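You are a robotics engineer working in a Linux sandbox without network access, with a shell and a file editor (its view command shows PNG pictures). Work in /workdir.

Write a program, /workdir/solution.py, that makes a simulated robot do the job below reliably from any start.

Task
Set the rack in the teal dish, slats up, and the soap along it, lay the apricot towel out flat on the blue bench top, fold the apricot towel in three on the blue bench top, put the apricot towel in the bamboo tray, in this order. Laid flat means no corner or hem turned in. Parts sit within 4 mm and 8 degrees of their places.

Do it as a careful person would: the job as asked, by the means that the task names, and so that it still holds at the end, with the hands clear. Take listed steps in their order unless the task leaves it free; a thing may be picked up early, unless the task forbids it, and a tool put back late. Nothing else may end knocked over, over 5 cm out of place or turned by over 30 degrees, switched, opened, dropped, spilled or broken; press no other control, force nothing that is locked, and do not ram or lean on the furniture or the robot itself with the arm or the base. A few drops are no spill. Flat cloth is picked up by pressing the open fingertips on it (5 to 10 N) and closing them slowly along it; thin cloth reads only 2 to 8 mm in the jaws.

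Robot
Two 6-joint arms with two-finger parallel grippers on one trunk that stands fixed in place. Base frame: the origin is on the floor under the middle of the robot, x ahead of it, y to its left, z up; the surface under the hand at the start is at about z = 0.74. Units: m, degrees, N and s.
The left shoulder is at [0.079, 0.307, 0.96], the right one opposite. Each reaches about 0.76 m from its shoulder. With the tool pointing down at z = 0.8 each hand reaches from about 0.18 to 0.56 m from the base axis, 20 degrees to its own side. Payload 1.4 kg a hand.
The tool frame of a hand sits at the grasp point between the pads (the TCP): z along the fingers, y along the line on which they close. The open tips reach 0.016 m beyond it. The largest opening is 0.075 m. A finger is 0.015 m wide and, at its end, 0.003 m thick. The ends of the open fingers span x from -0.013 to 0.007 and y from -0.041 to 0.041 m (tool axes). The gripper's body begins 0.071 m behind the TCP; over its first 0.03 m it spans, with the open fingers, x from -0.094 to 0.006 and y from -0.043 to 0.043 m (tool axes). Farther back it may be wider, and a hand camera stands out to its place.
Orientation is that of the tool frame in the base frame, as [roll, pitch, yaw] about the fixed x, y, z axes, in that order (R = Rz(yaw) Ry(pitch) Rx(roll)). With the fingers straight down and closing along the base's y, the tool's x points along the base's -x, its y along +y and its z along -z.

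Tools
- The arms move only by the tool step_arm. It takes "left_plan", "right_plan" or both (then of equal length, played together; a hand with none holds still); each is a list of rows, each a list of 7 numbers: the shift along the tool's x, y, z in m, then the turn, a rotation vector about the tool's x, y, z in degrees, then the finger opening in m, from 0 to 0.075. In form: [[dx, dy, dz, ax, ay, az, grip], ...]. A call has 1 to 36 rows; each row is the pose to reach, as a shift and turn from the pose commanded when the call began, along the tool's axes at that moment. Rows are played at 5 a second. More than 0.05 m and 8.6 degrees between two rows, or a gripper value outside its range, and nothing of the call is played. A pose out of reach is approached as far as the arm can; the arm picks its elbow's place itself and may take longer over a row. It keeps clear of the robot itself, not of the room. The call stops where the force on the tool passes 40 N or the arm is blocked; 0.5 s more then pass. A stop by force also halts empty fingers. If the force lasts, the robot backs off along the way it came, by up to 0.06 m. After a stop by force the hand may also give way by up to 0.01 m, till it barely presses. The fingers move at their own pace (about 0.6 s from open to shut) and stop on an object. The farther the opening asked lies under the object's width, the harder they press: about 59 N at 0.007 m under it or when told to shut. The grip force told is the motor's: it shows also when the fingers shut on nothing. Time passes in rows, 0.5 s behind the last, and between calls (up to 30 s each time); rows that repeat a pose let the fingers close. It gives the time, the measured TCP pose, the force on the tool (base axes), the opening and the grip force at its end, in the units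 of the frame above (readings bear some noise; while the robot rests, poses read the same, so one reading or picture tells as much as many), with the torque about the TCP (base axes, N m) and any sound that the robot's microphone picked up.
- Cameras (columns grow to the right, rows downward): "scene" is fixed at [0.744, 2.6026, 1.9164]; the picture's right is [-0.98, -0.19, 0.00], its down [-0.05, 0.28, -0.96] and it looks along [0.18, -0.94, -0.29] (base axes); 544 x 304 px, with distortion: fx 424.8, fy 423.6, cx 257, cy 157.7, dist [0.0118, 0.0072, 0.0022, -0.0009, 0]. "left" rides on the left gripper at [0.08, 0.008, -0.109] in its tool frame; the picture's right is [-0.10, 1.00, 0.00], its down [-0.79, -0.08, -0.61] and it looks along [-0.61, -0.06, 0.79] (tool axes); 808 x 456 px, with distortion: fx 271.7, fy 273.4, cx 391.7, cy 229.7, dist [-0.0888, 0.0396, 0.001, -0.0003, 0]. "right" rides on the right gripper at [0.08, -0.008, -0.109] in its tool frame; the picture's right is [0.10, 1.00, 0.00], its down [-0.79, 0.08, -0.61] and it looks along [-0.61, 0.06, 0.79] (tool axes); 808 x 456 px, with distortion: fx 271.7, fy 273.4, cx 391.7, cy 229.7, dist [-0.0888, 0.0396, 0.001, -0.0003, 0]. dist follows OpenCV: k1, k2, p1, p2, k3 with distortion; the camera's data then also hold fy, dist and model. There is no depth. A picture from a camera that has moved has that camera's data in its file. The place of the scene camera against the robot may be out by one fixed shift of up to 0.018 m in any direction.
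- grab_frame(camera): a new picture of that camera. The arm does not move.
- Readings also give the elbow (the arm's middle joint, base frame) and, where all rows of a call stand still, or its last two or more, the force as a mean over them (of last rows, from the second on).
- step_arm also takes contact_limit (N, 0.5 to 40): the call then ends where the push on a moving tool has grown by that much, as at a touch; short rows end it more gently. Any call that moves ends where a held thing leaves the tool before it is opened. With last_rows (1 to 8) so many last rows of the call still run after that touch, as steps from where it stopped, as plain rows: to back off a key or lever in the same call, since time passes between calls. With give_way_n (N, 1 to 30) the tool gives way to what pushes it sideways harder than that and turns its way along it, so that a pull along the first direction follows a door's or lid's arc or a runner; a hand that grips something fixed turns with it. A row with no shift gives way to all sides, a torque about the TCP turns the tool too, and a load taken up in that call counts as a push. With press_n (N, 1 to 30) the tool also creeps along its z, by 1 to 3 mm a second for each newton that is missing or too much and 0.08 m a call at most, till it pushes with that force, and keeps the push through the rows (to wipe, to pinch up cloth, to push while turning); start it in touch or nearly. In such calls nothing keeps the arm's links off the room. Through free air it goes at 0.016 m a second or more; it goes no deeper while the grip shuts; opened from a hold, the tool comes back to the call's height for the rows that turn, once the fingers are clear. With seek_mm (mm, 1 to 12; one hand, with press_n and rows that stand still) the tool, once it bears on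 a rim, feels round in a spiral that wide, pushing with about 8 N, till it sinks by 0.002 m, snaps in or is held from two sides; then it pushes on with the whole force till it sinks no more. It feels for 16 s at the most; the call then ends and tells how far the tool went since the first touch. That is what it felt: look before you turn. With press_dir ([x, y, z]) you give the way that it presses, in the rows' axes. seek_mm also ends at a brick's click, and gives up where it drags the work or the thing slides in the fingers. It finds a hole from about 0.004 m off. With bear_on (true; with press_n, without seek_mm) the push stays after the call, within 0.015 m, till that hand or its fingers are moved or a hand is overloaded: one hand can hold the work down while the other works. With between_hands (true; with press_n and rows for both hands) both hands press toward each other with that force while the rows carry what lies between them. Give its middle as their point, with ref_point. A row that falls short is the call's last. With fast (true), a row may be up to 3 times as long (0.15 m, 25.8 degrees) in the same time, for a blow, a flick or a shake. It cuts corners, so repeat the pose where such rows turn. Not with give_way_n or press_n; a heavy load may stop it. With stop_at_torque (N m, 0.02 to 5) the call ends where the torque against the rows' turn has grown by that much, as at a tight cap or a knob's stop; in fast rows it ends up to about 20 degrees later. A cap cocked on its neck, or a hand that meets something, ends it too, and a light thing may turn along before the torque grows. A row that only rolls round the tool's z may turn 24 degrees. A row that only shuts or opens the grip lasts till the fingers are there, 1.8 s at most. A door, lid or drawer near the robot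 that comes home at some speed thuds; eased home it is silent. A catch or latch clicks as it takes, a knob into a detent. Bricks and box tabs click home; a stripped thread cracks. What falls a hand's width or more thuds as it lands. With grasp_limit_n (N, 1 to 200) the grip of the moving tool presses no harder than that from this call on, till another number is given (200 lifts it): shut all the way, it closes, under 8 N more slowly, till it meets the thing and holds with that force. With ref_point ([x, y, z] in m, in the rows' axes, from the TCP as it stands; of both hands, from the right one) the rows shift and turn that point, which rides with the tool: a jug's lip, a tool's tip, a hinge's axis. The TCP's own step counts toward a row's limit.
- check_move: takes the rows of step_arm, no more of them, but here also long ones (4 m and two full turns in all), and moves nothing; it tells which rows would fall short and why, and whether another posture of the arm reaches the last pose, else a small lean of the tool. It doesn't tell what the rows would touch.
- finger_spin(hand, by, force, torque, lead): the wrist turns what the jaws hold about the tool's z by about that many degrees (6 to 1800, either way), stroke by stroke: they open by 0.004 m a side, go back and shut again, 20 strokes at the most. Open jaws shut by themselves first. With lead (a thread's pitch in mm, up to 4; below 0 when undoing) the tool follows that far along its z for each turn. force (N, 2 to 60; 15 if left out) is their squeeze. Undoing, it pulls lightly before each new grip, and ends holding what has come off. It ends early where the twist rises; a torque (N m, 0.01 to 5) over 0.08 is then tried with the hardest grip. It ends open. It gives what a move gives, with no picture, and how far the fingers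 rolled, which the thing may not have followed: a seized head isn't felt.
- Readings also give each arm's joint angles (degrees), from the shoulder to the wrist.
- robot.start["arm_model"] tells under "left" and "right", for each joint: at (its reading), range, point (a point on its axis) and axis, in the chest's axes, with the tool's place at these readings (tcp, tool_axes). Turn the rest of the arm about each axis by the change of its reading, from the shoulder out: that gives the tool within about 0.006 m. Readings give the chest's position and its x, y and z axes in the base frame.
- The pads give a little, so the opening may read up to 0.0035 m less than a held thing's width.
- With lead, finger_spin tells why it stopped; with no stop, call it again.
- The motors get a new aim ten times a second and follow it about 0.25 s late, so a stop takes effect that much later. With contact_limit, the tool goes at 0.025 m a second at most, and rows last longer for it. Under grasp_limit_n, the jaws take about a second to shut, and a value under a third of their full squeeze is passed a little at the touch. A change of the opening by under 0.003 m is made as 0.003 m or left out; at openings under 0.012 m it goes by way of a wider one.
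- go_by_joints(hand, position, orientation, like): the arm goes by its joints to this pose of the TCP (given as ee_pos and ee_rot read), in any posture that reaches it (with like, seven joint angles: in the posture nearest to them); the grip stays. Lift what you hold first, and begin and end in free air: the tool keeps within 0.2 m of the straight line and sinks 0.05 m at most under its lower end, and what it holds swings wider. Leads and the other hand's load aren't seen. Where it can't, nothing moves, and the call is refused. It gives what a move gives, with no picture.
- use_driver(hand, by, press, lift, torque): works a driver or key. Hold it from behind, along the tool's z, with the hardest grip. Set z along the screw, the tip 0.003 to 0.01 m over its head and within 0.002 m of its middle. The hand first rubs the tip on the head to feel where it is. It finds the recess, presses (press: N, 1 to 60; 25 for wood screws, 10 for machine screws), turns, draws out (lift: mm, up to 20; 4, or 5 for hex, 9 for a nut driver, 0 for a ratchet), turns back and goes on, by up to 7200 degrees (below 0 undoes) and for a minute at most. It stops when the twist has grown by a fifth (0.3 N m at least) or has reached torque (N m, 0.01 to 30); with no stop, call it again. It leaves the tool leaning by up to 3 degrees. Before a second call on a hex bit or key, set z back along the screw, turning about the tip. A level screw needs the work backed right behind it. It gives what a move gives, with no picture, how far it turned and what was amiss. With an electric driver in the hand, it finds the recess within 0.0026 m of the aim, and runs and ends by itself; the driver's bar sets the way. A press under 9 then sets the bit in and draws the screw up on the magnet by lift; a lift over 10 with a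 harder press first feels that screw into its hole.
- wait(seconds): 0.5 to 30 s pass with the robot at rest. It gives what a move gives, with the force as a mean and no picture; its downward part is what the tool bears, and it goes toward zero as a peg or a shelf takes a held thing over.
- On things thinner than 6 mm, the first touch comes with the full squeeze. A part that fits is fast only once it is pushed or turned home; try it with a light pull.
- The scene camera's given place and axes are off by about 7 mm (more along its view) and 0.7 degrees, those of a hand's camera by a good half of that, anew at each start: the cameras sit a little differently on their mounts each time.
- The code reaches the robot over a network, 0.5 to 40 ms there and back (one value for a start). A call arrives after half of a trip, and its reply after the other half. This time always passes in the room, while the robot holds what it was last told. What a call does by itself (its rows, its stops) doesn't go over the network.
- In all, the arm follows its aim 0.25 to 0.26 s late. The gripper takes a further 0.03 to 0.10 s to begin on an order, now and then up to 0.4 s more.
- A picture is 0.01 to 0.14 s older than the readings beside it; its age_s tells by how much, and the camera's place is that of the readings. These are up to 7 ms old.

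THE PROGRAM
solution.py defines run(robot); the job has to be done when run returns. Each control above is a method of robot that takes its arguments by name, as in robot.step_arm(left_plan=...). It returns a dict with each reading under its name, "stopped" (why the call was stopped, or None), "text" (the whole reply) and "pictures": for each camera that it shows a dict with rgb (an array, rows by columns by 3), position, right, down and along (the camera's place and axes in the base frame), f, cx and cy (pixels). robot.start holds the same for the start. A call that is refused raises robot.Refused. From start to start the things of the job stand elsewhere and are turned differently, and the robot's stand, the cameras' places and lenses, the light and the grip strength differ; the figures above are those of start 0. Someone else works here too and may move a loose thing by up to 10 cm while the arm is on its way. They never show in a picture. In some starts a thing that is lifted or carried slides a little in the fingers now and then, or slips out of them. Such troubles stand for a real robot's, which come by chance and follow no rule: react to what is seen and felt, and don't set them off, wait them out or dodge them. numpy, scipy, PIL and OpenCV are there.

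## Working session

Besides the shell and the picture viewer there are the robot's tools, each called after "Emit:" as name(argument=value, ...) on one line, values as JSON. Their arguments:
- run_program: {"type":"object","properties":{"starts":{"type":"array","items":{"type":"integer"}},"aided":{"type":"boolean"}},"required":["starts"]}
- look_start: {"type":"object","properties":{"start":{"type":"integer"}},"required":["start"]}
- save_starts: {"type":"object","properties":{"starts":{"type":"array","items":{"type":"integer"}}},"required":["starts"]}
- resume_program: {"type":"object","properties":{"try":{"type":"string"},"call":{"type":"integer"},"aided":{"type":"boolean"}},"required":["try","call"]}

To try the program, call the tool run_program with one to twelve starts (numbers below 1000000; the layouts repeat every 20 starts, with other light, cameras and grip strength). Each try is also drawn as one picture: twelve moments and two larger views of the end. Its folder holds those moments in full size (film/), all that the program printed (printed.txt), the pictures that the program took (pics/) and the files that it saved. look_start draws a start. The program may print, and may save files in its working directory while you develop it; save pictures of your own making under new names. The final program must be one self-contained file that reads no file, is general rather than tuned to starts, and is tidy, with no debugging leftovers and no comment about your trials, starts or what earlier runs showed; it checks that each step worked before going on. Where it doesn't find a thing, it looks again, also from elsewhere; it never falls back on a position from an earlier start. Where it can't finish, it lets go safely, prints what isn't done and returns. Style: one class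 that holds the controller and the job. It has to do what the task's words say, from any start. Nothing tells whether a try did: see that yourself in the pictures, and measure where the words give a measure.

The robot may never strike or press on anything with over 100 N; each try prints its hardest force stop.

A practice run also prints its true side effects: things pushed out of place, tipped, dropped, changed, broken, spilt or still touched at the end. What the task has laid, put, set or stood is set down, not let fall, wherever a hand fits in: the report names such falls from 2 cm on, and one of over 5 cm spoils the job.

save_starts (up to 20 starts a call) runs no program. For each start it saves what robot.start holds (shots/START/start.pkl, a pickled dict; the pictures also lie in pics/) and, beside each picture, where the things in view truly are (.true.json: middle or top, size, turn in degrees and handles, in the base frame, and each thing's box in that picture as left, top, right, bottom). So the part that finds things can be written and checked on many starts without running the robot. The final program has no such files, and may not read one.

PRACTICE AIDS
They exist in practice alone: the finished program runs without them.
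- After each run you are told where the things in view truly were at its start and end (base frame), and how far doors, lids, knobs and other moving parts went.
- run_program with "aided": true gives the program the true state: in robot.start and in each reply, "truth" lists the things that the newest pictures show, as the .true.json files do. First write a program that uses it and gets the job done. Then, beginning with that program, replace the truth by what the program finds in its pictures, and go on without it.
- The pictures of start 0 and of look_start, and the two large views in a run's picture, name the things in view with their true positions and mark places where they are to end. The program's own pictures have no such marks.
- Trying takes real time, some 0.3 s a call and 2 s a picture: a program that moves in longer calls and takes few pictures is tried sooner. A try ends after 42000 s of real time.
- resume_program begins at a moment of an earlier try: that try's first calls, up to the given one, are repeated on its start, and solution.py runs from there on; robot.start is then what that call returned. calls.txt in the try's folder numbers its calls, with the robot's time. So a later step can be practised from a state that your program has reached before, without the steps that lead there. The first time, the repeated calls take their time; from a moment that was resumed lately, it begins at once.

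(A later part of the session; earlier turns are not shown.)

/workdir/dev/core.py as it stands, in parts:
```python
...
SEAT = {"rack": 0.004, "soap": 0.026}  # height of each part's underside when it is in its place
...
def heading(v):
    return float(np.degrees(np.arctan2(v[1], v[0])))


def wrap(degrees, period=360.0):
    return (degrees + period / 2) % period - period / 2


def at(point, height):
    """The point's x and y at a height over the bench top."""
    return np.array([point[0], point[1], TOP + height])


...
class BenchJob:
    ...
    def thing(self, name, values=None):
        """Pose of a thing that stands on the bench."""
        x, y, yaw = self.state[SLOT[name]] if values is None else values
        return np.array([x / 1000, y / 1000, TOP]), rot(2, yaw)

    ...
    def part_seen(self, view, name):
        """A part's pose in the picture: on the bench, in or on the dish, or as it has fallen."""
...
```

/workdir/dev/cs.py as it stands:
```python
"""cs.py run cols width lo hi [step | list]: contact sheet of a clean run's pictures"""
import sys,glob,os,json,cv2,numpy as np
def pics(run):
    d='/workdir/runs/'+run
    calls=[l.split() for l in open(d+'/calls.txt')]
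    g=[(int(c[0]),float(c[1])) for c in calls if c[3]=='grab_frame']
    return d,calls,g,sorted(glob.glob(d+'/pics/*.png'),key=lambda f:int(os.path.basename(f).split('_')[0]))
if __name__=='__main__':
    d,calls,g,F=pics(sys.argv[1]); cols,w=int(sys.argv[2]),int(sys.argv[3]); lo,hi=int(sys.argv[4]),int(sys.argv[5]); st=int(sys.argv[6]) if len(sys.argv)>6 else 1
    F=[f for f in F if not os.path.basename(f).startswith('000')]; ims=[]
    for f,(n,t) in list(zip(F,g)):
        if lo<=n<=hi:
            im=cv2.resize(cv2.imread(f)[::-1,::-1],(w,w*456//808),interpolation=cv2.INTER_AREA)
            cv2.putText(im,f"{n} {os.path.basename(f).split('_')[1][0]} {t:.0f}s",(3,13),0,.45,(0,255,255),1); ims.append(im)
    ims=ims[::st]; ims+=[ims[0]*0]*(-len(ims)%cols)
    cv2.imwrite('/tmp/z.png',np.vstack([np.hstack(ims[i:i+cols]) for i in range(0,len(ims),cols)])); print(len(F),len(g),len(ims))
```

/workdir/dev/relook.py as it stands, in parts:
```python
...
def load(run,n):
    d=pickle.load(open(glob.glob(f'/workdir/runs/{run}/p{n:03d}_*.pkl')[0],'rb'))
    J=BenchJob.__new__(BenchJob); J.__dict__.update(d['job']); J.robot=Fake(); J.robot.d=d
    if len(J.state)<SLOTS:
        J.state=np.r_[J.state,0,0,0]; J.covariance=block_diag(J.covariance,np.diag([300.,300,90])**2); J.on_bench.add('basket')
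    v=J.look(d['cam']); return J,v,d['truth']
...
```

```bash
cd /workdir/dev; cat part3_parts.py
```

```text
    # ------------------------------------------------------------------ finding things

    def survey(self):
        """Look over the bench from several postures, so that both arms are modelled.

        The later postures are taken only till all fingertips have shown against the bare bench.
        """
        for count, (x, y, z, yaw, tilt) in enumerate(((0.32, 0.22, 0.99, -10, 0), (0.42, 0.27, 0.97, -75, 0), (0.36, 0.16, 0.92, 20, 0),
                                                      (0.45, 0.16, 0.93, -15, 15), (0.5, 0.16, 0.91, -30, 20), (0.48, 0.15, 0.96, 0, 20))):
            if count > 2 and len(self.tips_known) == len(HANDS):
                break
            self.follow({hand: [(np.array([x, 0.04 + y * SIDE[hand], z]), facing(yaw * SIDE[hand], tilt), OPEN)]
                         for hand in HANDS}, hold=1)
            if "bench" not in self.found:
                self.place_bench([self.take_view(hand) for hand in HANDS])
            for hand in HANDS:
                self.look(hand)

    def park(self, hands):
        """Take hands up and out of the way."""
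        hands = [hand for hand in hands if np.linalg.norm(self.pose(hand)[0] - self.rest_pose(hand)[0]) > 0.03]
        if hands:
            self.rise(hands, 0.12)
            self.follow({hand: [(*self.rest_pose(hand), None)] for hand in hands})

    def lookouts(self, first):
        """Pictures of the bench from one place after another, beginning with the given hand."""
        for x, y, z, yaw, tilt in ((0.33, 0.13, 0.95, -10, 0), (0.42, 0.3, 0.98, -60, 10), (0.3, 0.3, 0.99, 15, 5),
                                   (0.5, 0.1, 0.98, -25, 25), (0.26, 0.05, 0.93, -30, 0), (0.55, 0.35, 0.98, 10, 25)):
            for hand in (first, OTHER[first]):
                self.park([OTHER[hand]])
                self.rise([hand], 0.12)
                self.move(hand, np.array([x, y * SIDE[hand], z]), facing(yaw * SIDE[hand], tilt), hold=1)
                yield self.look(hand)

    def find(self, name, hand):
        """Look from place to place until a thing that stands on the bench is seen."""
        if not any(name in view.seen for view in self.lookouts(hand)):
            raise RuntimeError(f"the {name} is not to be seen")

    # ------------------------------------------------------------------ rack and soap

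    def place_of(self, name):
        """Where a part belongs."""
        place, axes = self.thing("dish")
        return at(place + axes @ self.rack_offset * (0.5 if name == "soap" else 0.0), SEAT[name]), axes

    @staticmethod
    def grasp_pose(pose, flip, tilt, above=0.0):
        """TCP pose for taking a part by its long sides."""
        axes = pose[1] @ facing(flip, tilt)
        return pose[0] + GRASP_HEIGHT * pose[1][:, 2] + [0, 0, above] - axes @ TIP, axes

    @staticmethod
    def righted(pose, like, steepest=0.0):
        """A part's pose with no lean to its side, and at most that slope lengthwise; it points the same way as like."""
        along = pose[1][:, 0] * np.copysign(1, pose[1][:, 0] @ like[1][:, 0])
        pitch = -np.degrees(np.arcsin(np.clip(along[2], -steepest, steepest)))
        axes = rot(2, heading(along)) @ rot(1, pitch if abs(pitch) > 6 else 0.0)
        return pose[0] + 0.012 * (pose[1][:, 2] - axes[:, 2]), axes

    def plan_carry(self, source, target):
        """The hand, the flips at both ends and the tilt that best reach both poses, or None."""
        options = []
        for hand in HANDS:
            for tilt in (0, 8, -8, 16, 24, 32):
                ends = [max((min(self.slack(hand, *self.grasp_pose(pose, flip, tilt, above)) for above in (0.0, 0.06)), flip)
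                            for flip in (0, 180)) for pose in (source, target)]
                room = min(ends[0][0], ends[1][0])
                if room > 3:
                    options.append((min(room, 18) - 0.3 * abs(tilt) - 20 * (hand == self.missed_with), hand, ends[0][1], ends[1][1], tilt))
        return max(options)[1:] if options else None

    def distance(self, name, points):
        """How far points lie outside a thing, seen from above."""
        place, axes = self.thing(name)
        beyond = np.abs((points - place) @ axes)[..., :2] - np.array(SIZE[name][:2]) / 2
        return np.linalg.norm(np.maximum(beyond, 0), axis=-1) + np.minimum(beyond.max(-1), 0)

    def room_for_part(self, spot, source):
        """Whether a part that comes from source can be set down at a spot."""
        others = [name for name in self.on_bench if name in STANDING or np.linalg.norm(self.thing(name)[0] - source) > 0.01]
        return self.distance("bench", spot) < -0.06 and all(self.distance(name, spot) > 0.07 for name in others)

    def halfway(self, source, target):
        """A free spot on the bench from which a part can be carried on, where no single carry does it."""
        near = self.thing("bench")[0][0] - SIZE["bench"][0] / 2
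        spots = [(at((x, y), 0.0), rot(2, yaw)) for x in np.arange(near + 0.07, 0.62, 0.03)
                 for y in self.thing("bench")[0][1] + np.arange(-0.2, 0.16, 0.03) for yaw in (0, 45, 90, 135)]
        for spot in sorted(spots, key=lambda spot: np.linalg.norm(spot[0] - [0.4, 0.0, TOP])):
            if self.room_for_part(spot[0], source[0]) and self.plan_carry(source, spot) and self.plan_carry(spot, target):
                return spot
        raise RuntimeError("a part is out of reach")

    def part_seen(self, view, name):
        """A part's pose in the picture: on the bench, in or on the dish, or as it has fallen."""
        if name in view.seen:
            return self.thing(name)
        beside = view.mask["bench"] | view.mask["dish"] | (view.mask["wood"] & (name == "soap"))
        match = self.track(view, name, self.place_of(name), [12, 12, 4, 8, 8, 8], beside, margin=24)
        if match and name == "soap" and match.pose[1][2, 2] > np.cos(np.radians(9)):
            # Its round edges let a slight lean pass for a shift; on the rack it can't lean.
            level = self.track(view, name, self.place_of(name), [12, 12, 0.3, 0, 0, 8], beside, margin=24)
            if level and level.flaw < 0.2 and self.sits(name, level.pose, 0.012, 30):
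                return level.pose
        if match is None or match.agreeing < 0.75 * len(match.rays):
            match = self.search(view, name, SEAT[name], beside) or match
        if match is None or self.distance("dish", match.pose[0]) > 0.02:
            match = self.search(view, name)
        if match is None or match.flaw > 0.04:
            fallen = self.search(view, name, 0.01, beside, fallen=True)
            if fallen and fallen.flaw < (0.25 * match.flaw if match else 0.1):
                return fallen.pose
        return match.pose if match and match.doubt[:2].max() < 2.5 else None

    def pick(self, name, source, target):
        """Take a part up. Gives the hand that tried, and the part's pose in its tool frame or None."""
        opening, source = SIZE[name][1] + 0.016, self.righted(source, source)
        for _ in range(6):
            plan = self.plan_carry(source, target) or self.plan_carry(source, self.halfway(source, target))
            hand, flip, _, tilt = plan
            hover = self.grasp_pose(source, flip, tilt, 0.035)
            self.park([OTHER[hand]])
            if self.stride(self.pose(hand), hover, 0.02, 12) > 1:
                self.rise([hand], 0.08)
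                self.move(hand, hover[0] + [0, 0, 0.04], hover[1], opening)
            self.move(hand, *hover, opening, pace=0.025, hold=1)
            seen = self.part_seen(self.look(hand), name)
            if seen is None:
                return hand, None
            expected, source = source, self.righted(seen, source, 0.7)
            if not self.plan_carry(source, source):
                source = self.righted(seen, source)
            if self.stride(expected, source, 0.008, 9) < 1:
                break
        else:
            return hand, None
        gap, roll = self.distance("dish", source[0]), abs(seen[1][2, 1])
        if (roll < 0.3 or gap < 0.003) and self.close_on(hand, name, source, flip, tilt, 0.003 + 0.012 * roll):
            (place, axes), half = self.pose(hand), 0.012 * source[1][:, 2]
            inside = axes.T @ (source[0] + half - place) * [1, 0, 1] - axes.T @ half
            self.on_bench.discard(name)
            self.move(hand, place + [0, 0, TOP + CARRY_HEIGHT - source[0][2] + 0.04 * abs(source[1][2, 0])], axes)
            return hand, (inside, facing(flip, tilt).T)
        self.set_grip([hand], OPEN, 3)
        self.rise([hand], 0.08)
        if gap > 0.003 and (roll > 0.3 or gap < 0.04 or np.hypot(*source[0][:2]) < 0.26):
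            self.slide_clear(hand, name, seen)
        return hand, None

    def close_on(self, hand, name, source, flip, tilt, within):
        """Go down round a part and shut the jaws, if the hand gets that near to its grasp; tells whether it has the part."""
        grasp = self.grasp_pose(source, flip, tilt)
        self.settle(hand, *self.grasp_pose(source, flip, tilt, 0.016), 0.002, 3)
        if np.linalg.norm((self.pose(hand)[0] - grasp[0])[:2]) < 0.006 and not self.move(hand, *grasp, pace=0.006, contact_limit=8):
            self.settle(hand, *grasp, 0.0008, 4)
        if np.linalg.norm((self.pose(hand)[0] - grasp[0]) * [0.6, 0.6, 1]) > within:
            return False
        self.set_grip([hand], 0.0, 6, grasp_limit_n=25)
        return self.holds(hand, name)

    def slide_clear(self, hand, name, pose):
        """Slide a part that the gripper can't get round clear of the trunk and other things, with the fingertips pressed on it.

        One that stands on its edge is drawn crosswise, so that it comes to lie flat.
        """
        points, along = SHAPE[name] @ pose[1].T + pose[0], heading(pose[1][:, 0])
        top = np.r_[points.mean(0)[:2], points[:, 2].max()]

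        def worth(way):
            end = top + 0.05 * rot(2, way)[:, 0]
            gaps = [self.distance(other, end) for other in (self.on_bench & self.found) - {name}]
            return min(0.06, np.hypot(*end[:2]) - 0.21, -self.distance("bench", end), *gaps) + 0.02 * abs(np.sin(np.radians(way - along)))

        shift = 0.05 * rot(2, max(range(0, 360, 15), key=worth))[:, 0]
        easy = self.pinch_pose(hand, top, along) if np.hypot(*top[:2]) > 0.26 else None
        axes = easy[1] if easy else facing(0.0, -5)
        self.follow({hand: [(top + [0, 0, up] - axes @ TIP, axes, 0.025) for up in (0.04, 0.006)]}, pace=0.02)
        for slide in (0.0, 1.0):
            self.press(hand, [0.025] * 9, 4, slide * shift)
        self.move(hand, self.pose(hand)[0] + [0, 0, 0.07], opening=OPEN)

    def holds(self, hand, name):
        return -0.007 < self.width(hand) - SIZE[name][1] < 0.006

    def held_pose(self, view, name, held):
        """A held part's pose in the tool frame, corrected by the picture."""
        place, axes = view.tool
        beside = view.mask["bench"] | view.mask["dish"] | (view.mask["wood"] & (name == "soap"))
        match = self.track(view, name, (place + axes @ held[0], axes @ held[1]), [10, 2, 3, 1.5, 6, 2], beside, margin=30)
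        return held if match is None else (axes.T @ (match.pose[0] - place), axes.T @ match.pose[1])

    def carry_pose(self, hand, held, target, above):
        """TCP pose that has the held part level, that high over the target; a hand that is nearly there isn't turned round."""
        poses = []
        for flip in (0, 180):
            axes = target[1] @ rot(2, flip) @ held[1].T
            poses.append((target[0] + [0, 0, above] - axes @ held[0], axes))
        return max(poses, key=lambda pose: self.slack(hand, *pose) + 25 * (self.stride(self.pose(hand), pose, 0.06, 30) < 1))

    def put(self, hand, name, held, spot=None):
        """Carry the held part to its place, or to a spot on the bench, and set it down."""
        clear = 0.018 if name == "rack" else 0.01
        above, trims, checks = clear, 0, 0
        for _ in range(14):
            target = spot or self.place_of(name)
            far = np.linalg.norm((self.tip(hand) - target[0])[:2]) > 0.018
            if far:
                above = clear
            goal = self.carry_pose(hand, held, target, TOP + CARRY_HEIGHT - target[0][2] if far else above)
            if self.slack(hand, *goal) < (-8 if spot else 0):
                spot = self.halfway_in_hand(hand, held)
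                continue
            if far:
                self.rise([hand], CARRY_HEIGHT + GRASP_HEIGHT)
                self.move(hand, *goal, pace=0.025, hold=1)
            else:
                self.settle(hand, *goal, *((0.0015, 2) if above == clear else (0.0008, 4)))
            if not self.holds(hand, name):
                break
            view = self.look(hand)
            held = self.held_pose(view, name, held)
            if not spot and "dish" not in view.seen and checks < 2:
                self.rise([hand], 0.1 + 0.03 * checks)
                self.look(hand)
                above, checks = clear, checks + 1
                continue
            target = spot or self.place_of(name)
            off = self.carry_pose(hand, held, target, above)[0] - self.pose(hand)[0]
            if far or np.linalg.norm(off) > (0.004 if above == clear else 0.006):
                above = clear
            elif above == clear:
                place, axes = self.carry_pose(hand, held, target, 0.0)
                low = np.clip(0.0 if spot else TOP + RIM_CLEAR - (place + axes @ TIP)[2], 0.0015, 0.008)
                self.settle(hand, *self.carry_pose(hand, held, target, clear - 0.003), 0.001, 4)
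                self.settle(hand, *self.carry_pose(hand, held, target, max(low, 0.005)), 0.0012, 2)
                if self.pose(hand)[0][2] < place[2] + low + 0.0075:
                    above = low
            elif np.hypot(*off[:2]) < 0.0012 + 0.0003 * trims:
                break
            else:
                trims += 1
        else:
            self.lower_part(hand)
        self.release_part(hand, name)

    def release_part(self, hand, name):
        """Open the hand and draw it up. Where the dish's wall keeps it from opening, it rocks itself free and opens a little higher."""
        place, axes = self.pose(hand)
        for higher in (0.004, 0.006, 0.008, 0.01, 0.01):
            self.set_grip([hand], SIZE[name][1] + 0.01, 3)
            if self.width(hand) < SIZE[name][1] + 0.007:
                self.set_grip([hand], SIZE[name][1] + 0.01, 2)
            if self.width(hand) > SIZE[name][1] + 0.007:
                break
            tip = place + axes @ TIP + [0, 0, higher]
            self.set_grip([hand], 0.0, 4, grasp_limit_n=200)
            self.settle(hand, tip - axes @ TIP, axes, 0.001, 3)
            self.follow({hand: [(tip - axes @ rot(1, lean) @ TIP, axes @ rot(1, lean), None) for lean in (7, -7, 0)]}, hold=1)
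            self.settle(hand, tip - axes @ TIP, axes, 0.001, 3)
        else:
            raise RuntimeError(f"the hand can't let go of the {name}")
        place = self.pose(hand)[0]
        self.follow({hand: [(place + [0, 0, 0.02], None, None), (place + [0, 0, 0.045], None, OPEN)]}, pace=0.012, hold=2)

    def lower_part(self, hand):
        """Go straight down with a held part till it touches."""
        for height, limit in ((CARRY_HEIGHT, 20), (0.0, 6), (0.0, 6)):
            drop = self.tip(hand)[2] - TOP - GRASP_HEIGHT - height
            if drop > 0.002:
                self.move(hand, self.pose(hand)[0] - [0, 0, drop], contact_limit=limit)

    def halfway_in_hand(self, hand, held):
        """A free spot on the bench that the hand reaches with the part as it holds it."""
        place, axes = self.pose(hand)
        spots = [(at(place + rot(2, a)[:, 0] * r, 0.0), rot(2, heading((axes @ held[1])[:, 0])))
                 for r in (0.0, 0.04, 0.08, 0.12, 0.16) for a in range(0, 360, 30)]
        for spot in spots:
            if self.room_for_part(spot[0], place) and self.slack(hand, *self.carry_pose(hand, held, spot, 0.02)) > 3:
                return spot
        raise RuntimeError("no free spot for a part")

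    def sits(self, name, pose, within, turned):
        """Whether a part with that pose lies level in its place: in the middle of the dish, the soap also of the rack."""
        place, axes = self.thing("dish")
        off, twist = (pose[0] - at(place, SEAT[name])) @ axes, wrap(heading(pose[1][:, 0]) - heading(axes[:, 0]), 180)
        aside = max(np.hypot(*off[:2]), np.hypot(*(off - self.rack_offset * (name == "soap"))[:2]))
        return abs(off[2]) < 0.0045 and pose[1][2, 2] > np.cos(np.radians(6.5)) and aside < within and abs(twist) < turned

    def rack_astray(self, view, soap, within=0.0032):
        """Whether a picture from over the dish shows the rack out of its place; the soap, at that pose, may hide most of it."""
        place, axes = self.place_of("rack")
        if "dish" not in view.seen or np.linalg.norm((view.tool[0] - place)[:2]) > 0.05:
            return False
        match = self.track(view, "rack", (place, axes), [12, 12, 1, 1, 1, 8], view.mask["bench"] | view.mask["dish"], margin=24)
        if match is None or match.flaw > 0.15 or match.doubt[:2].max() > 1.6:
            return soap is None or not self.sits("soap", soap, 0.02, 90)
        nearer = unit((view.place - place) * [1, 1, 0])  # with its far end hidden, the rack seems a little nearer than it is
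        seeming = np.clip((match.pose[0] - place) @ nearer, 0.0, 0.0013)
        return not self.sits("rack", (match.pose[0] - seeming * nearer, match.pose[1]), within, 6.5)

    def seat(self, name, source=None, astray=False):
        """Bring a part from a pose, if that is known, to its place and check it there; again if it isn't well within the limits.

        Where the rack has gone astray, the soap waits on the bench till the rack is seated anew.
        """
        hand = "right" if name == "rack" else "left"
        for attempt in range(12):
            if "dish" not in self.found:
                self.find("dish", hand)
            source = source or next(filter(None, (self.part_seen(view, name) for view in self.lookouts(hand))), None)
            if source is None:
                raise RuntimeError(f"the {name} is not to be seen")
            if astray and self.distance("dish", source[0]) > 0.06:
                self.seat("rack", self.place_of("rack"))
                astray = False
            spot = self.halfway(self.righted(source, source), self.place_of(name)) if astray else None
            hand, held = self.pick(name, source, spot or self.place_of(name))
            self.missed_with = None if held else hand
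            if held:
                if not spot and self.slack(hand, *self.carry_pose(hand, held, self.place_of(name), 0.02)) <= 0:
                    spot = self.halfway(self.righted(source, source), self.place_of(name))
                self.put(hand, name, held, spot)
            view = self.look(hand)
            source = self.part_seen(view, name) if held else None
            astray = astray or bool(name == "soap" and held and self.rack_astray(view, source, 0.0032 + 0.0001 * attempt))
            if source and not astray and "dish" in view.seen and self.sits(name, source, SEATED[name] + 0.00015 * attempt, 4.5):
                if name == "rack":
                    place, axes = self.place_of(name)
                    self.rack_offset = axes.T @ (source[0] - place) * [1, 1, 0]
                return
        raise RuntimeError(f"the {name} would not sit in its place")

    def check_parts(self):
        """Look whether the rack and the soap are still in their places; if not, seat them again."""
        for above in (0.05, 0.065, 0.04):
            place = self.place_of("soap")
            hand, flip, _, tilt = self.plan_carry(place, place) or ("left", 0, 0, 24)
            self.make_room(OTHER[hand])
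            self.rise([hand], 0.09)
            self.move(hand, *self.grasp_pose(place, flip, tilt, above), OPEN, hold=1)
            view = self.look(hand)
            soap = self.part_seen(view, "soap")
            astray = self.rack_astray(view, soap)
            if soap and not astray and self.sits("soap", soap, 0.0034, 7):
                return
        self.seat("soap", soap, astray)
```

```bash
cd /workdir/dev; export PYTHONPATH=$PYTHONPATH:.:/tmp; python3 cs.py 058_start605 4 480 310 366
```

```text
114 114 16
```

View /tmp/z.png

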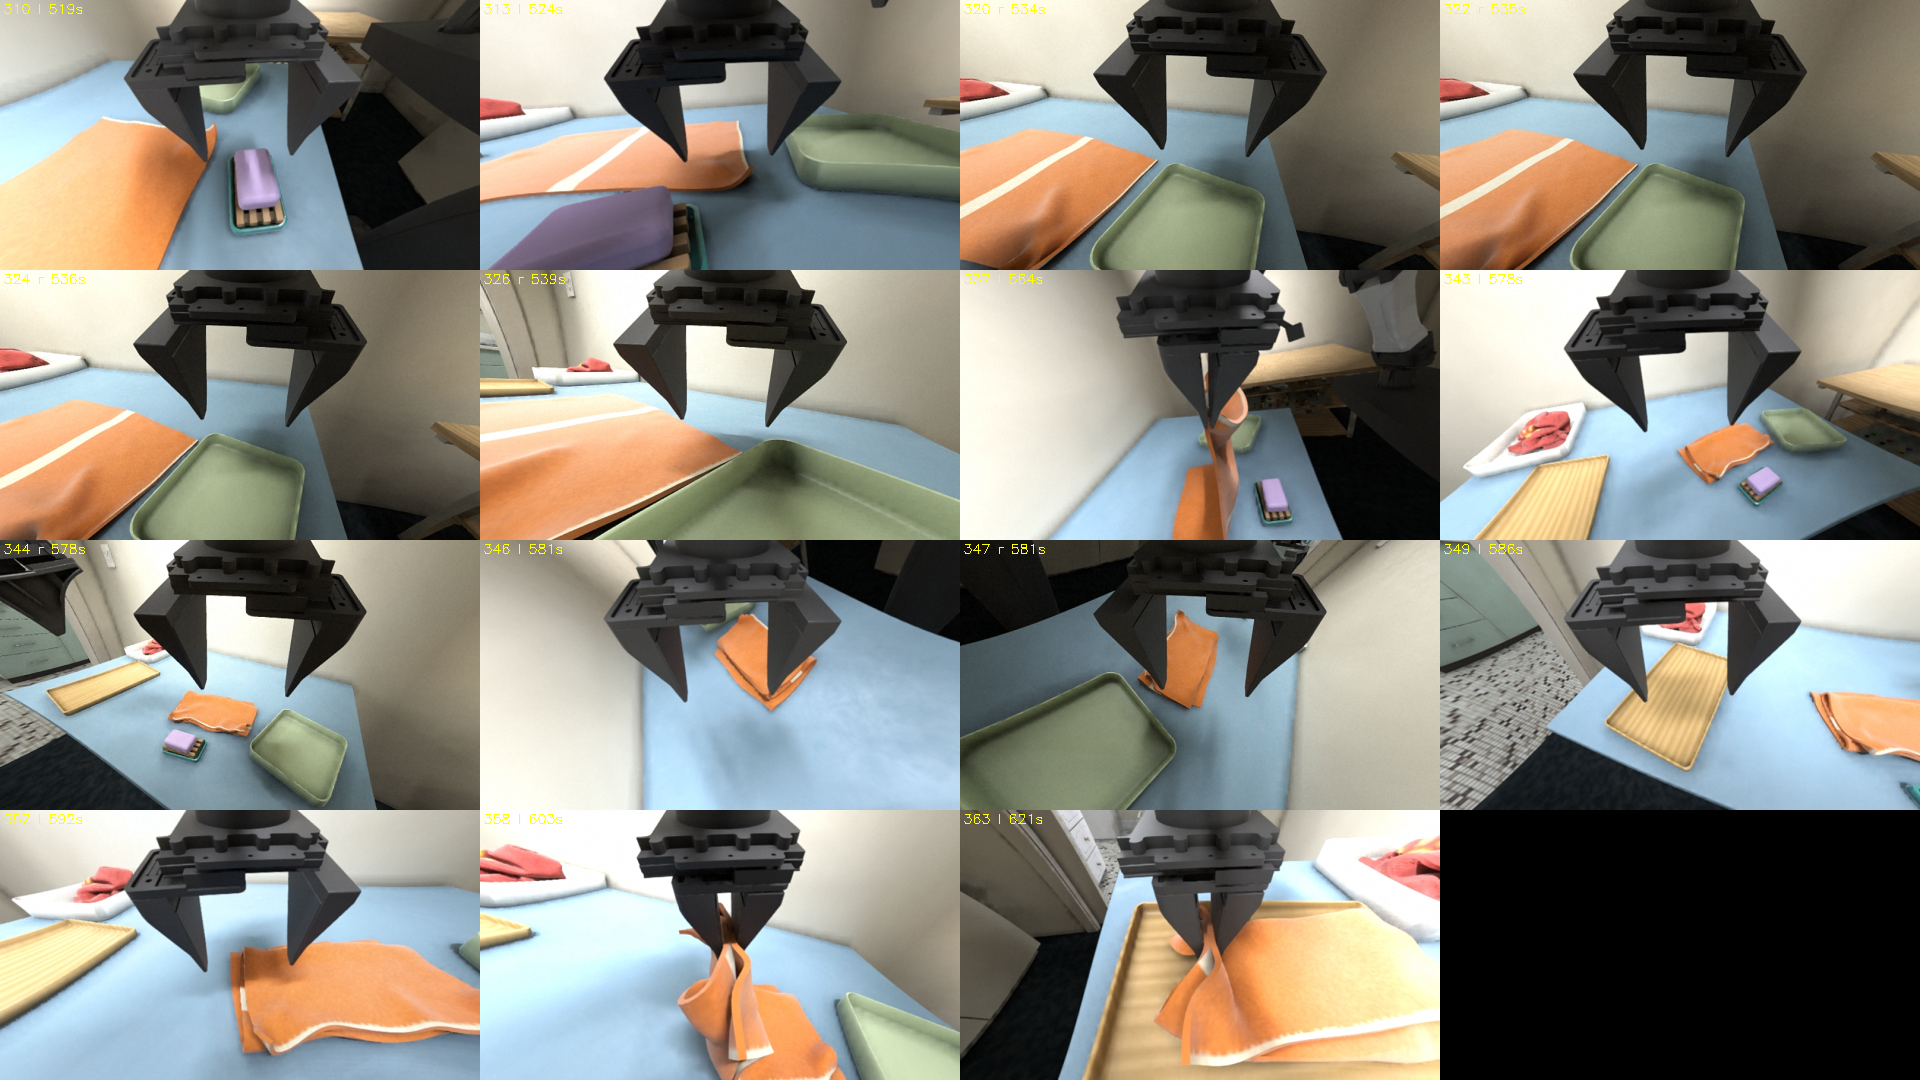

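```bash
cd /workdir/dev; cat part4_cloth.py; sed -n 1,110p part0_head.py
```

```text
    # ------------------------------------------------------------------ handling cloth

    def obstacle_height(self, point, margin):
        """Height of what stands on the bench within a margin of a point; of the basket and the tray, their rims."""
        gaps = {name: self.distance(name, point) for name in STANDING}
        return max(STANDING[name] * (gap < margin and (name == "dish" or gap > -margin - 0.005)) for name, gap in gaps.items())

    def can_be(self, hand, place, axes):
        """Whether the arm reaches a TCP pose with its camera clear of the bench and what stands on it."""
        camera = place + axes @ CAMERA_BODY
        return self.slack(hand, place, axes) > 3 and camera[2] - TOP - self.obstacle_height(camera, 0.035) > CAMERA_CLEAR

    def pinch_pose(self, hand, tip, along=None):
        """The easiest TCP pose with both fingertips level at a point, closing along a heading if it can."""
        radial, best = heading(tip - SHOULDER[hand]), (np.inf, None)
        for swing in sorted(np.arange(-90, 91, 7.5), key=abs):
            cost = 0.2 * abs(swing) + (0.0 if along is None else abs(wrap(radial + swing + 90 - along, 180)))
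            for tilt in np.arange(0, min(43, best[0] - cost), 3):
                axes = facing(radial + swing, tilt)
                place = tip - axes @ TIP
                if all(self.slack(hand, place + [0, 0, up], axes) > 3 for up in (0.0, 0.04)):
                    if self.can_be(hand, place, axes):
                        best = cost + tilt, (place, axes)
                    break
        return best[1]

    def air_pose(self, hand, tip, least=0.0, roll=0.0, lean=0.0):
        """TCP pose with the fingertips at a point, tilted outward by least or by as much as the reach needs."""
        best, tilt = None, least
        while tilt < 104:
            axes = rot(2, heading(tip - SHOULDER[hand])) @ rot(1, -tilt) @ rot(0, lean) @ rot(2, roll) @ DOWN
            room = self.slack(hand, tip - axes @ TIP, axes, joints=5)
            if best is None or room > best[0]:
                best = room, tip - axes @ TIP, axes
            if room > 10:
                break
            tilt += np.clip((10 - room) / 4, 0.4, 6.0)
        return best[1:]

    @staticmethod
    def attitude(hand, place, axes):
        """The tilt, roll and lean of a TCP pose, as air_pose takes them."""
        local = rot(2, -heading(place + axes @ TIP - SHOULDER[hand])) @ axes @ DOWN
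        pitch, lean, roll = Rotation.from_matrix(local).as_euler("YXZ", degrees=True)
        return np.array([-pitch, roll, lean])

    def sweep(self, paths, attitudes, speed=0.15):
        """Lead one or both hands' fingertips along equally many points each, starting and ending gently."""
        lines = {hand: np.array([self.tip(hand), *path]) for hand, path in paths.items()}
        legs = np.max([np.linalg.norm(np.diff(line, axis=0), axis=1) for line in lines.values()], 0)
        marks = np.r_[0, np.cumsum(legs + 1e-6)]
        changes = {hand: (self.attitude(hand, *self.pose(hand)), np.array(attitudes[hand], float)) for hand in paths}
        count = int(max(marks[-1] / speed * 5, *(np.abs(b - a).max() / 7 for a, b in changes.values()))) + 5
        pace = np.minimum(1.0, np.minimum(np.arange(count) + 0.5, np.arange(count)[::-1] + 0.5) / 5)
        along = np.cumsum(pace) / pace.sum() * marks[-1]
        rows = {}
        for hand, line in lines.items():
            tips = np.stack([np.interp(along, marks, line[:, k]) for k in range(3)], 1)
            start, end = changes[hand]
            rows[hand] = [(*self.air_pose(hand, tip, *(start + (end - start) * part)), self.grip[hand])
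                          for tip, part in zip(tips, np.minimum(1.0, along / min(marks[-1], 0.4)))]
        return self.play_rows(rows, yielding=all(self.hold.values()))

    def press(self, hand, openings, force, slide):
        """Press the fingertips down while they go through these openings and slide by a shift along the bench."""
        axes = self.pose(hand)[1]
        plan = [[float(v) for v in (*(axes.T @ slide * (i + 1) / len(openings)), 0, 0, 0, opening)] for i, opening in enumerate(openings)]
        if self.step(**{hand + "_plan": plan}, press_n=force, press_dir=[float(v) for v in -axes[2]], grasp_limit_n=200):
            self.set_grip([hand], openings[-1])
        self.grip[hand], self.lead[hand] = float(openings[-1]), np.zeros(6)

    def pinch(self, hand, place, axes, opening=0.05, force=7, pile=0.006, slide=0.0):
        """Pinch up cloth that lies up to pile high under a TCP pose, from just above; tells whether it is in the jaws."""
        self.move(hand, place + [0, 0, pile + 0.004], axes, opening, pace=0.015)
        back = axes[:, 2] * [-1, -1, 0]  # a leaning hand gives the other way as it presses
        for attempt in range(3):
            before = self.tip(hand)[2]
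            self.press(hand, [opening] * 8, force, back * (0.0 if attempt else 0.01))
            if self.tip(hand)[2] < max(TOP + min(pile, 0.016) + 0.004, before - 0.003 if attempt else 0.0):
                break
        if self.tip(hand)[2] > TOP + pile + 0.006:
            return False
        self.press(hand, [*np.arange(opening - 0.006, 0.0115, -0.006), 0.0], force, 0.02 * back + slide)
        self.move(hand, self.pose(hand)[0] + [0, 0, 0.035], pace=0.015)
        return self.has_cloth(hand)

    def has_cloth(self, hand):
        return 0.0009 < self.width(hand) < 0.026 and self.grip[hand] == 0.0

    def let_go(self, hands, opening=OPEN):
        """Open hands and draw them up and back out of the cloth; sideways too, where it hung over a hand."""
        self.set_grip(hands, opening, 3)
        paths, attitudes = {}, {}
        for hand in hands:
            place, axes = self.pose(hand)
            aside = np.zeros(3) if self.hold[hand] in ("flat", None) else axes[:, 0] * [0, 0.06, 0]
            clear = self.tip(hand) + aside - 0.025 * axes[:, 2] + [0, 0, 0.025]
            paths[hand], attitudes[hand] = [clear, clear + [-0.03, 0.015 * SIDE[hand], 0.05]], self.attitude(hand, place, axes)
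            self.hold[hand] = None
        self.sweep(paths, attitudes, 0.13)

    def take_from_basket(self):
        """Pinch the towel up out of its basket, off its middle so that one corner will hang lowest."""
        hand = "right"
        if "basket" not in self.found:
            self.find("basket", hand)
        self.park([OTHER[hand]])
        for attempt in range(8):
            place, axes = self.thing("basket")
            ways = sorted((axes @ [i, j, 0] for i in (-1, 1) for j in (-1, 1)),
                          key=lambda way: way[0] - 2 * way[1])
            way = ways[attempt // 2]
            pose = self.pinch_pose(hand, place + 0.035 * way, heading(way) + 90)
            if pose is None:
                continue
            self.rise([hand], 0.1)
            self.follow({hand: [(pose[0] + [0, 0, up], pose[1], 0.052) for up in (0.11, 0.07)]}, hold=1)
            self.look(hand)
            if np.linalg.norm(self.thing("basket")[0] - place) > 0.012:
                continue
            if self.pinch(hand, *pose, 0.052, pile=0.024):
                self.hold[hand] = "anywhere"
                self.on_bench.discard("basket")
                self.sweep({hand: [at(self.tip(hand), 0.08), at(place, 0.2), at(place, 0.47), at(HANG[hand], HANG_HEIGHT)]},
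                           {hand: (0, SIDEWAYS[hand], 0)}, 0.16)
                return
            self.set_grip([hand], OPEN)

    def lowest_end(self, view, hung, near):
        """How the lowest end of a towel that hangs from a point shows, taken to lie as far off as the point near.

        Gives the ray to its tip, and the width and middle of its lowest few centimetres.
        """
        mask = cv2.morphologyEx(view.mask["towel"].astype(np.uint8), cv2.MORPH_OPEN, np.ones((2, 2), np.uint8))
        contours = [c[:, 0] for c in cv2.findContours(mask, cv2.RETR_EXTERNAL, cv2.CHAIN_APPROX_NONE)[0]
                    if cv2.contourArea(c) > 150]
        if not contours:
            return None
        ways = (self.rays(view, np.vstack(contours)) * view.scale + view.shift) @ view.axes.T
        ahead = unit((near - view.place) * [1, 1, 0])
        points = view.place + ways * ((near - view.place) @ ahead / np.maximum(ways @ ahead, 1e-3))[:, None]
        points = points[(np.linalg.norm((points - hung)[:, :2], axis=1) < 0.16) & (np.abs(hung[2] - points[:, 2] - 0.36) < 0.2)]
        if len(points) < 30:
            return None
        tip = points[points[:, 2] < points[:, 2].min() + 0.002].mean(0)
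        sideways = np.cross([0, 0, 1], ahead)
        across = (points - tip)[points[:, 2] < tip[2] + 0.04] @ sideways
        across = across[np.abs(across) < 0.07]
        return SimpleNamespace(ray=(view.place, tip), width=np.ptp(across), yaw=heading(tip - view.place),
                               aside=sideways * np.clip((across.min() + across.max()) / 2, -0.02, 0.02))

    @staticmethod
    def crossing(rays):
        """The point nearest to some rays, each through two points, and how far it is from each."""
        across = [np.eye(3) - np.outer(unit(b - a), unit(b - a)) for a, b in rays]
        point = np.linalg.solve(sum(across), sum(m @ a for m, (a, _) in zip(across, rays)))
        return point, np.array([np.linalg.norm(m @ (point - a)) for m, (a, _) in zip(across, rays)])

    def sight_corner(self, hand):
        """Look at the hanging towel's lowest corner from all sides that the hand reaches: (corner, sightings)."""
        holder = OTHER[hand]
        hung = self.tip(holder)
        radial, corner, sights = heading(hung - SHOULDER[hand]), at(hung, 0.17), []
        self.rise([hand], 0.15)
        for swing in (35, 13, -10, -32, -55):
            yaw = radial + swing * SIDE[hand]
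            back, tilt = (0.14, 62) if sights else (0.17, 52)
            middle = at((corner + hung) / 2, np.clip(corner[2] - TOP, 0.09, 0.3) + 0.06)
            if self.move(hand, middle - back * rot(2, yaw)[:, 0], facing(yaw, tilt), OPEN, hold=1):
                break
            sight = self.lowest_end(self.look(hand), hung, corner)
            while not sights and self.has_cloth(holder):
                drop = min(0.1 if sight is None else sight.ray[1][2] - TOP - 0.18, hung[2] - TOP - 0.42)
                if drop < 0.07:
                    break
                self.sweep({holder: [hung - [0, 0, drop]]}, {holder: self.attitude(holder, *self.pose(holder))}, 0.1)
                hung = self.tip(holder)
                sight = self.lowest_end(self.look(hand), hung, corner)
            if not self.has_cloth(holder):
                return None, []
            if sight:
                sights.append(sight)
                corner = self.crossing([s.ray for s in sights[-3:]])[0] if len(sights) > 1 else sight.ray[1]
                if np.linalg.norm((corner - hung)[:2]) > 0.15:
                    corner = sight.ray[1]
        if len(sights) < 3:
            return None, []
        while True:
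            corner, misses = self.crossing([s.ray for s in sights])
            if misses.max() < 0.01 or len(sights) == 3:
                return corner, sorted(sights, key=lambda sight: sight.width)
            del sights[misses.argmax()]

    def take_lowest(self, hand):
        """Take the lowest corner of the towel that hangs from the other hand, as nearly edge on as can be."""
        corner, sights = self.sight_corner(hand)
        for attempt, sight in enumerate(sights[:3]):
            yaw, hung = sight.yaw, self.tip(OTHER[hand])
            ahead = rot(2, yaw)[:, 0]
            axes = next((a for a in (facing(yaw, tilt) for tilt in (85, 78, 72, 66, 58))
                         if all(self.can_be(hand, corner + [0, 0, 0.015] - back * ahead, a) for back in (0.0, 0.045, 0.09))), None)
            if axes is None or corner[2] < TOP + 0.075:
                continue
            now = self.pose(hand)[0]
            ring = [corner + [0, 0, 0.06] - 0.14 * rot(2, a)[:, 0] for a in np.linspace(heading(corner - now), yaw, 4)[1:]]
            self.follow({hand: [(p, facing(heading(corner - p), 66), OPEN) for p in ring]
                        + [(corner + [0, 0, 0.015] - 0.09 * ahead, axes, OPEN)]}, hold=2)
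            fresh = self.lowest_end(self.look(hand), hung, corner)
            if fresh is None or np.linalg.norm(fresh.ray[1] - corner) > 0.08 or fresh.ray[1][2] < TOP + 0.07:
                continue
            goal = fresh.ray[1] + fresh.aside + [0, 0, 0.015] + 0.004 * ahead
            self.note("fresh", fresh.ray[1], round(yaw), round(fresh.width, 3))
            self.follow({hand: [(goal - 0.06 * ahead, axes, None), (goal, axes, None)]}, pace=0.02, hold=1)
            self.set_grip([hand], 0.0, 4, grasp_limit_n=200)
            if self.has_cloth(hand) and self.width(hand) < (0.008 if attempt else 0.0055):
                self.hold[hand] = "hanging"
                return True
            self.set_grip([hand], OPEN, 2)
            self.move(hand, goal - 0.1 * ahead, axes, pace=0.025)
        return False
"""Soap dish and guest towel job for a robot with two soft arms and hand cameras.

The arms' readings are some degrees and millimetres off, so every picture is also used to
refine a model of each arm and its camera against the bench's edges and the things on it.
All poses in the job are true poses in the base frame; the model turns them into readings.
"""
from types import SimpleNamespace

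import cv2
import numpy as np
from scipy.linalg import block_diag
from scipy.spatial.transform import Rotation

HANDS = ("left", "right")
SIDE = {"left": 1, "right": -1}
OTHER = {"left": "right", "right": "left"}

STEPS = ("the rack in the dish", "the soap on the rack", "the towel laid flat", "the towel folded", "the towel in the tray")
PATIENCE = 2600.0  # seconds after which the towel is not laid out anew

# The robot (m, degrees).
SHOULDER = {hand: np.array([0.06, 0.3 * SIDE[hand], 0.96]) for hand in HANDS}
UPPER_ARM, FOREARM, WRIST_DROP, SHOULDER_OUT = 0.264, (0.245, 0.06), 0.074, 0.02
WRIST_TO_TCP = np.array([-0.044, 0.0, -0.1663])
JOINT_LOW = np.array([-148.0, -88.0, 2.0, -88.0, 2.0, -118.0])
JOINT_HIGH = np.array([173.0, 118.0, 175.0, 88.0, 178.0, 118.0])
FRICTION = np.array([0.26, 0.72, 0.35, 0.2, 0.42, 0.31])  # how far each joint trails its aim
FULL_STRETCH, LEAST_BEND = 0.512, 27.0
DOWN = np.diag([-1.0, 1.0, -1.0])
TIP = np.array([-0.002, 0.0, 0.016])  # middle of the fingertips in the tool frame
FINGER = np.array([[0.007, 0.0, 0.016], [-0.013, 0.0, 0.016], [-0.06, 0.0, -0.06], [0.007, 0.03, -0.06]])
GRIPPER_BODY = np.array([[x, y, -0.064] for x in (-0.094, 0.006) for y in (-0.06, 0.06)])
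CAMERA_BODY, CAMERA_CLEAR = np.array([0.087, 0.0, -0.118]), 0.033  # its middle, and how high that stays over things
OPEN = 0.075

# The things: length, width, height (m).
TOP = 0.74
SIZE = {"bench": (0.69, 1.186, 0.036), "dish": (0.104, 0.064, 0.016), "rack": (0.09, 0.05, 0.022),
        "soap": (0.07, 0.044, 0.024), "tray": (0.329, 0.209, 0.02), "basket": (0.2, 0.2, 0.035)}
TOWEL = (0.45, 0.26)
CELL = 0.002  # the grain of charts of the bench
STANDING = {"dish": 0.052, "tray": 0.02, "basket": 0.036}  # heights of what the towel has to keep off
HANG = {hand: np.array([0.52, 0.03 * SIDE[hand]]) for hand in HANDS}  # where each hand lets the towel hang
HANG_HEIGHT = 0.635
SIDEWAYS = {hand: -98.0 * SIDE[hand] for hand in HANDS}  # the roll at which cloth leaves the jaws toward the other hand
GRASP_HEIGHT, CARRY_HEIGHT = 0.0143, 0.042  # fingertips over a part's underside; a carried part over the bench
SEAT = {"rack": 0.004, "soap": 0.026}  # height of each part's underside when it is in its place
RIM_CLEAR = 0.0215  # how high the fingertips stay, so as not to get wedged in the dish
SEATED = {"rack": 0.0018, "soap": 0.0022}  # how far off a part may be seen, so as to be well within its limit

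# What is estimated: for each arm six joint offsets (degrees), the camera's shift (mm) and turn
# (degrees) on its mount, its lens scale (%) and centre (px); for each thing x, y (mm) and turn.
SLOT = {"left": slice(0, 15), "right": slice(15, 30), "bench": slice(30, 33), "dish": slice(33, 36),
        "tray": slice(36, 39), "rack": slice(39, 42), "soap": slice(42, 45), "basket": slice(45, 48)}
SLOTS = 48
ARM_SPREAD = [0.9, 0.9, 0.9, 2.4, 1.5, 1.3, 2.8, 2.8, 2.8, 0.3, 0.3, 0.3, 1.2, 2.0, 2.0]
GRID = np.s_[4::8, 4::8]  # the pixels by which a whole picture is judged
EDGE_NOISE = {"bench": 8.0, "tray": 8.0, "basket": 12.0, "dish": 3.5, "rack": 3.5, "soap": 3.5}  # px
JOINT_PLAY = np.array([0.2, 0.2, 0.2, 0.45, 0.5, 0.45])


def rot(axis, degrees):
    """Rotation matrix about the base's x (0), y (1) or z (2)."""
    c, s = np.cos(np.radians(degrees)), np.sin(np.radians(degrees))
    i, j = (axis + 1) % 3, (axis + 2) % 3
    m = np.eye(3)
    m[i, i], m[i, j], m[j, i], m[j, j] = c, -s, s, c
    return m


def turn(vector):
    """Rotation matrix of a rotation vector in degrees."""
    return cv2.Rodrigues(np.radians(np.asarray(vector, float)))[0]


def turn_of(matrix):
    """Rotation vector in degrees of a rotation matrix."""
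    return Rotation.from_matrix(matrix).as_rotvec(degrees=True)


def unit(v):
    return np.asarray(v, float) / (np.linalg.norm(v) + 1e-12)


def heading(v):
    return float(np.degrees(np.arctan2(v[1], v[0])))


def wrap(degrees, period=360.0):
    return (degrees + period / 2) % period - period / 2


def at(point, height):
    """The point's x and y at a height over the bench top."""
    return np.array([point[0], point[1], TOP + height])


def facing(yaw, tilt=0.0, toward=None):
    """Tool orientation: camera looking along yaw, fingers leaning by tilt toward a heading."""
    toward = yaw if toward is None else toward
    return rot(2, toward) @ rot(1, -tilt) @ rot(2, yaw - toward) @ DOWN


def rounded(length, width, radius, z):
    """Points round a rectangle with rounded corners."""
    a = np.radians(np.arange(4)[:, None] * 90 + np.arange(0, 91, 30))
    x = np.array([[1], [-1], [-1], [1]]) * (length / 2 - radius) + radius * np.cos(a)
    y = np.array([[1], [1], [-1], [-1]]) * (width / 2 - radius) + radius * np.sin(a)
    return np.c_[x.ravel(), y.ravel(), np.full(x.size, z)]
```

```bash
cd /workdir/dev; export PYTHONPATH=$PYTHONPATH:.:/tmp; cat > /tmp/c3.py <<'P'
from relook import *
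run=sys.argv[1]
for n in map(int,sys.argv[2:]):
    J,v,_=load(run,n); P,A=J.thing('dish')
    print(n,v.hand,'cam rel dish',(v.place-P)@A*1e3,'tcp',(v.tool[0]-P)@A*1e3,'tool z',v.tool[1][:,2]@A*100,'x',v.tool[1][:,0]@A*100)
    s=J.part_seen(v,'soap'); print('   soap',None if s is None else ((s[0]-at(P,SEAT['soap']))@A*1e3, wrap(heading(s[1][:,0])-heading(A[:,0]),180)))
P
python3 /tmp/c3.py 058_start605 310 313 337 343 344 373; sed -n 310,345p ../runs/058_start605/calls.txt
```

```text
310 left cam rel dish [-97.7  15.4 204.7] tcp [ -7.6   5.7 103.4] tool z [ 12.9   0.5 -99.2] x [-99.2   0.3 -12.9]
   soap (array([-0.4, -0.5,  0. ]), 1.0151220925766324)
313 left cam rel dish [ 50.9 -86.3 118.2] tcp [85.9 33.3 64.9] tool z [ 10.8  52.8 -84.3] x [-17.3 -82.5 -53.9]
   soap (array([-0.2, -2.3,  0.6]), 1.5315879916243347)
337 left cam rel dish [-239.7   53.8  395.9] tcp [-121.3   70.7  332.2] tool z [ 44.6  22.7 -86.6] x [-88.7  -1.8 -46.1]
   soap (array([-4.8, -5.7, -0. ]), -4.2373280879444195)
343 left cam rel dish [-271.  -116.9  390.4] tcp [-213.3  -20.   315.2] tool z [ 16.4  33.6 -92.8] x [-40.  -83.7 -37.4]
   soap (array([-5. , -4.3, -0. ]), -3.4533045962878504)
344 right cam rel dish [ 204.6 -218.8  386.4] tcp [ 178.8 -105.3  314.7] tool z [ -5.3  37.3 -92.6] x [ 12.4 -91.8 -37.7]
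   soap (array([-4.2, -4.7, -0. ]), -3.5105394057756882)
373 left cam rel dish [-97.    9.9 207.7] tcp [ -6.8   2.1 106.1] tool z [ 12.9   1.3 -99.2] x [-99.2  -0.1 -12.9]
   soap (array([-4.8, -4. , -0. ]), -3.269479778348014)
310 519.2 s grab_frame
311 521.0 s step_arm
312 524.3 s step_arm
313 524.3 s grab_frame
314 525.8 s step_arm
315 527.9 s step_arm
316 529.7 s step_arm
317 531.3 s step_arm
318 532.0 s step_arm
319 533.9 s step_arm
320 534.0 s grab_frame
321 535.2 s step_arm
322 535.2 s grab_frame
323 536.5 s step_arm
324 536.5 s grab_frame
325 538.8 s step_arm
326 538.8 s grab_frame
327 540.3 s step_arm
328 542.4 s step_arm
329 544.6 s step_arm
330 545.8 s step_arm
331 548.3 s step_arm
332 551.3 s step_arm
333 554.0 s step_arm
334 557.1 s step_arm
335 560.1 s step_arm
336 564.0 s step_arm
337 564.0 s grab_frame
338 568.0 s step_arm
339 571.5 s step_arm
340 573.0 s step_arm
341 575.3 s step_arm
342 577.7 s step_arm
343 577.7 s grab_frame
344 577.7 s grab_frame
345 581.1 s step_arm
```

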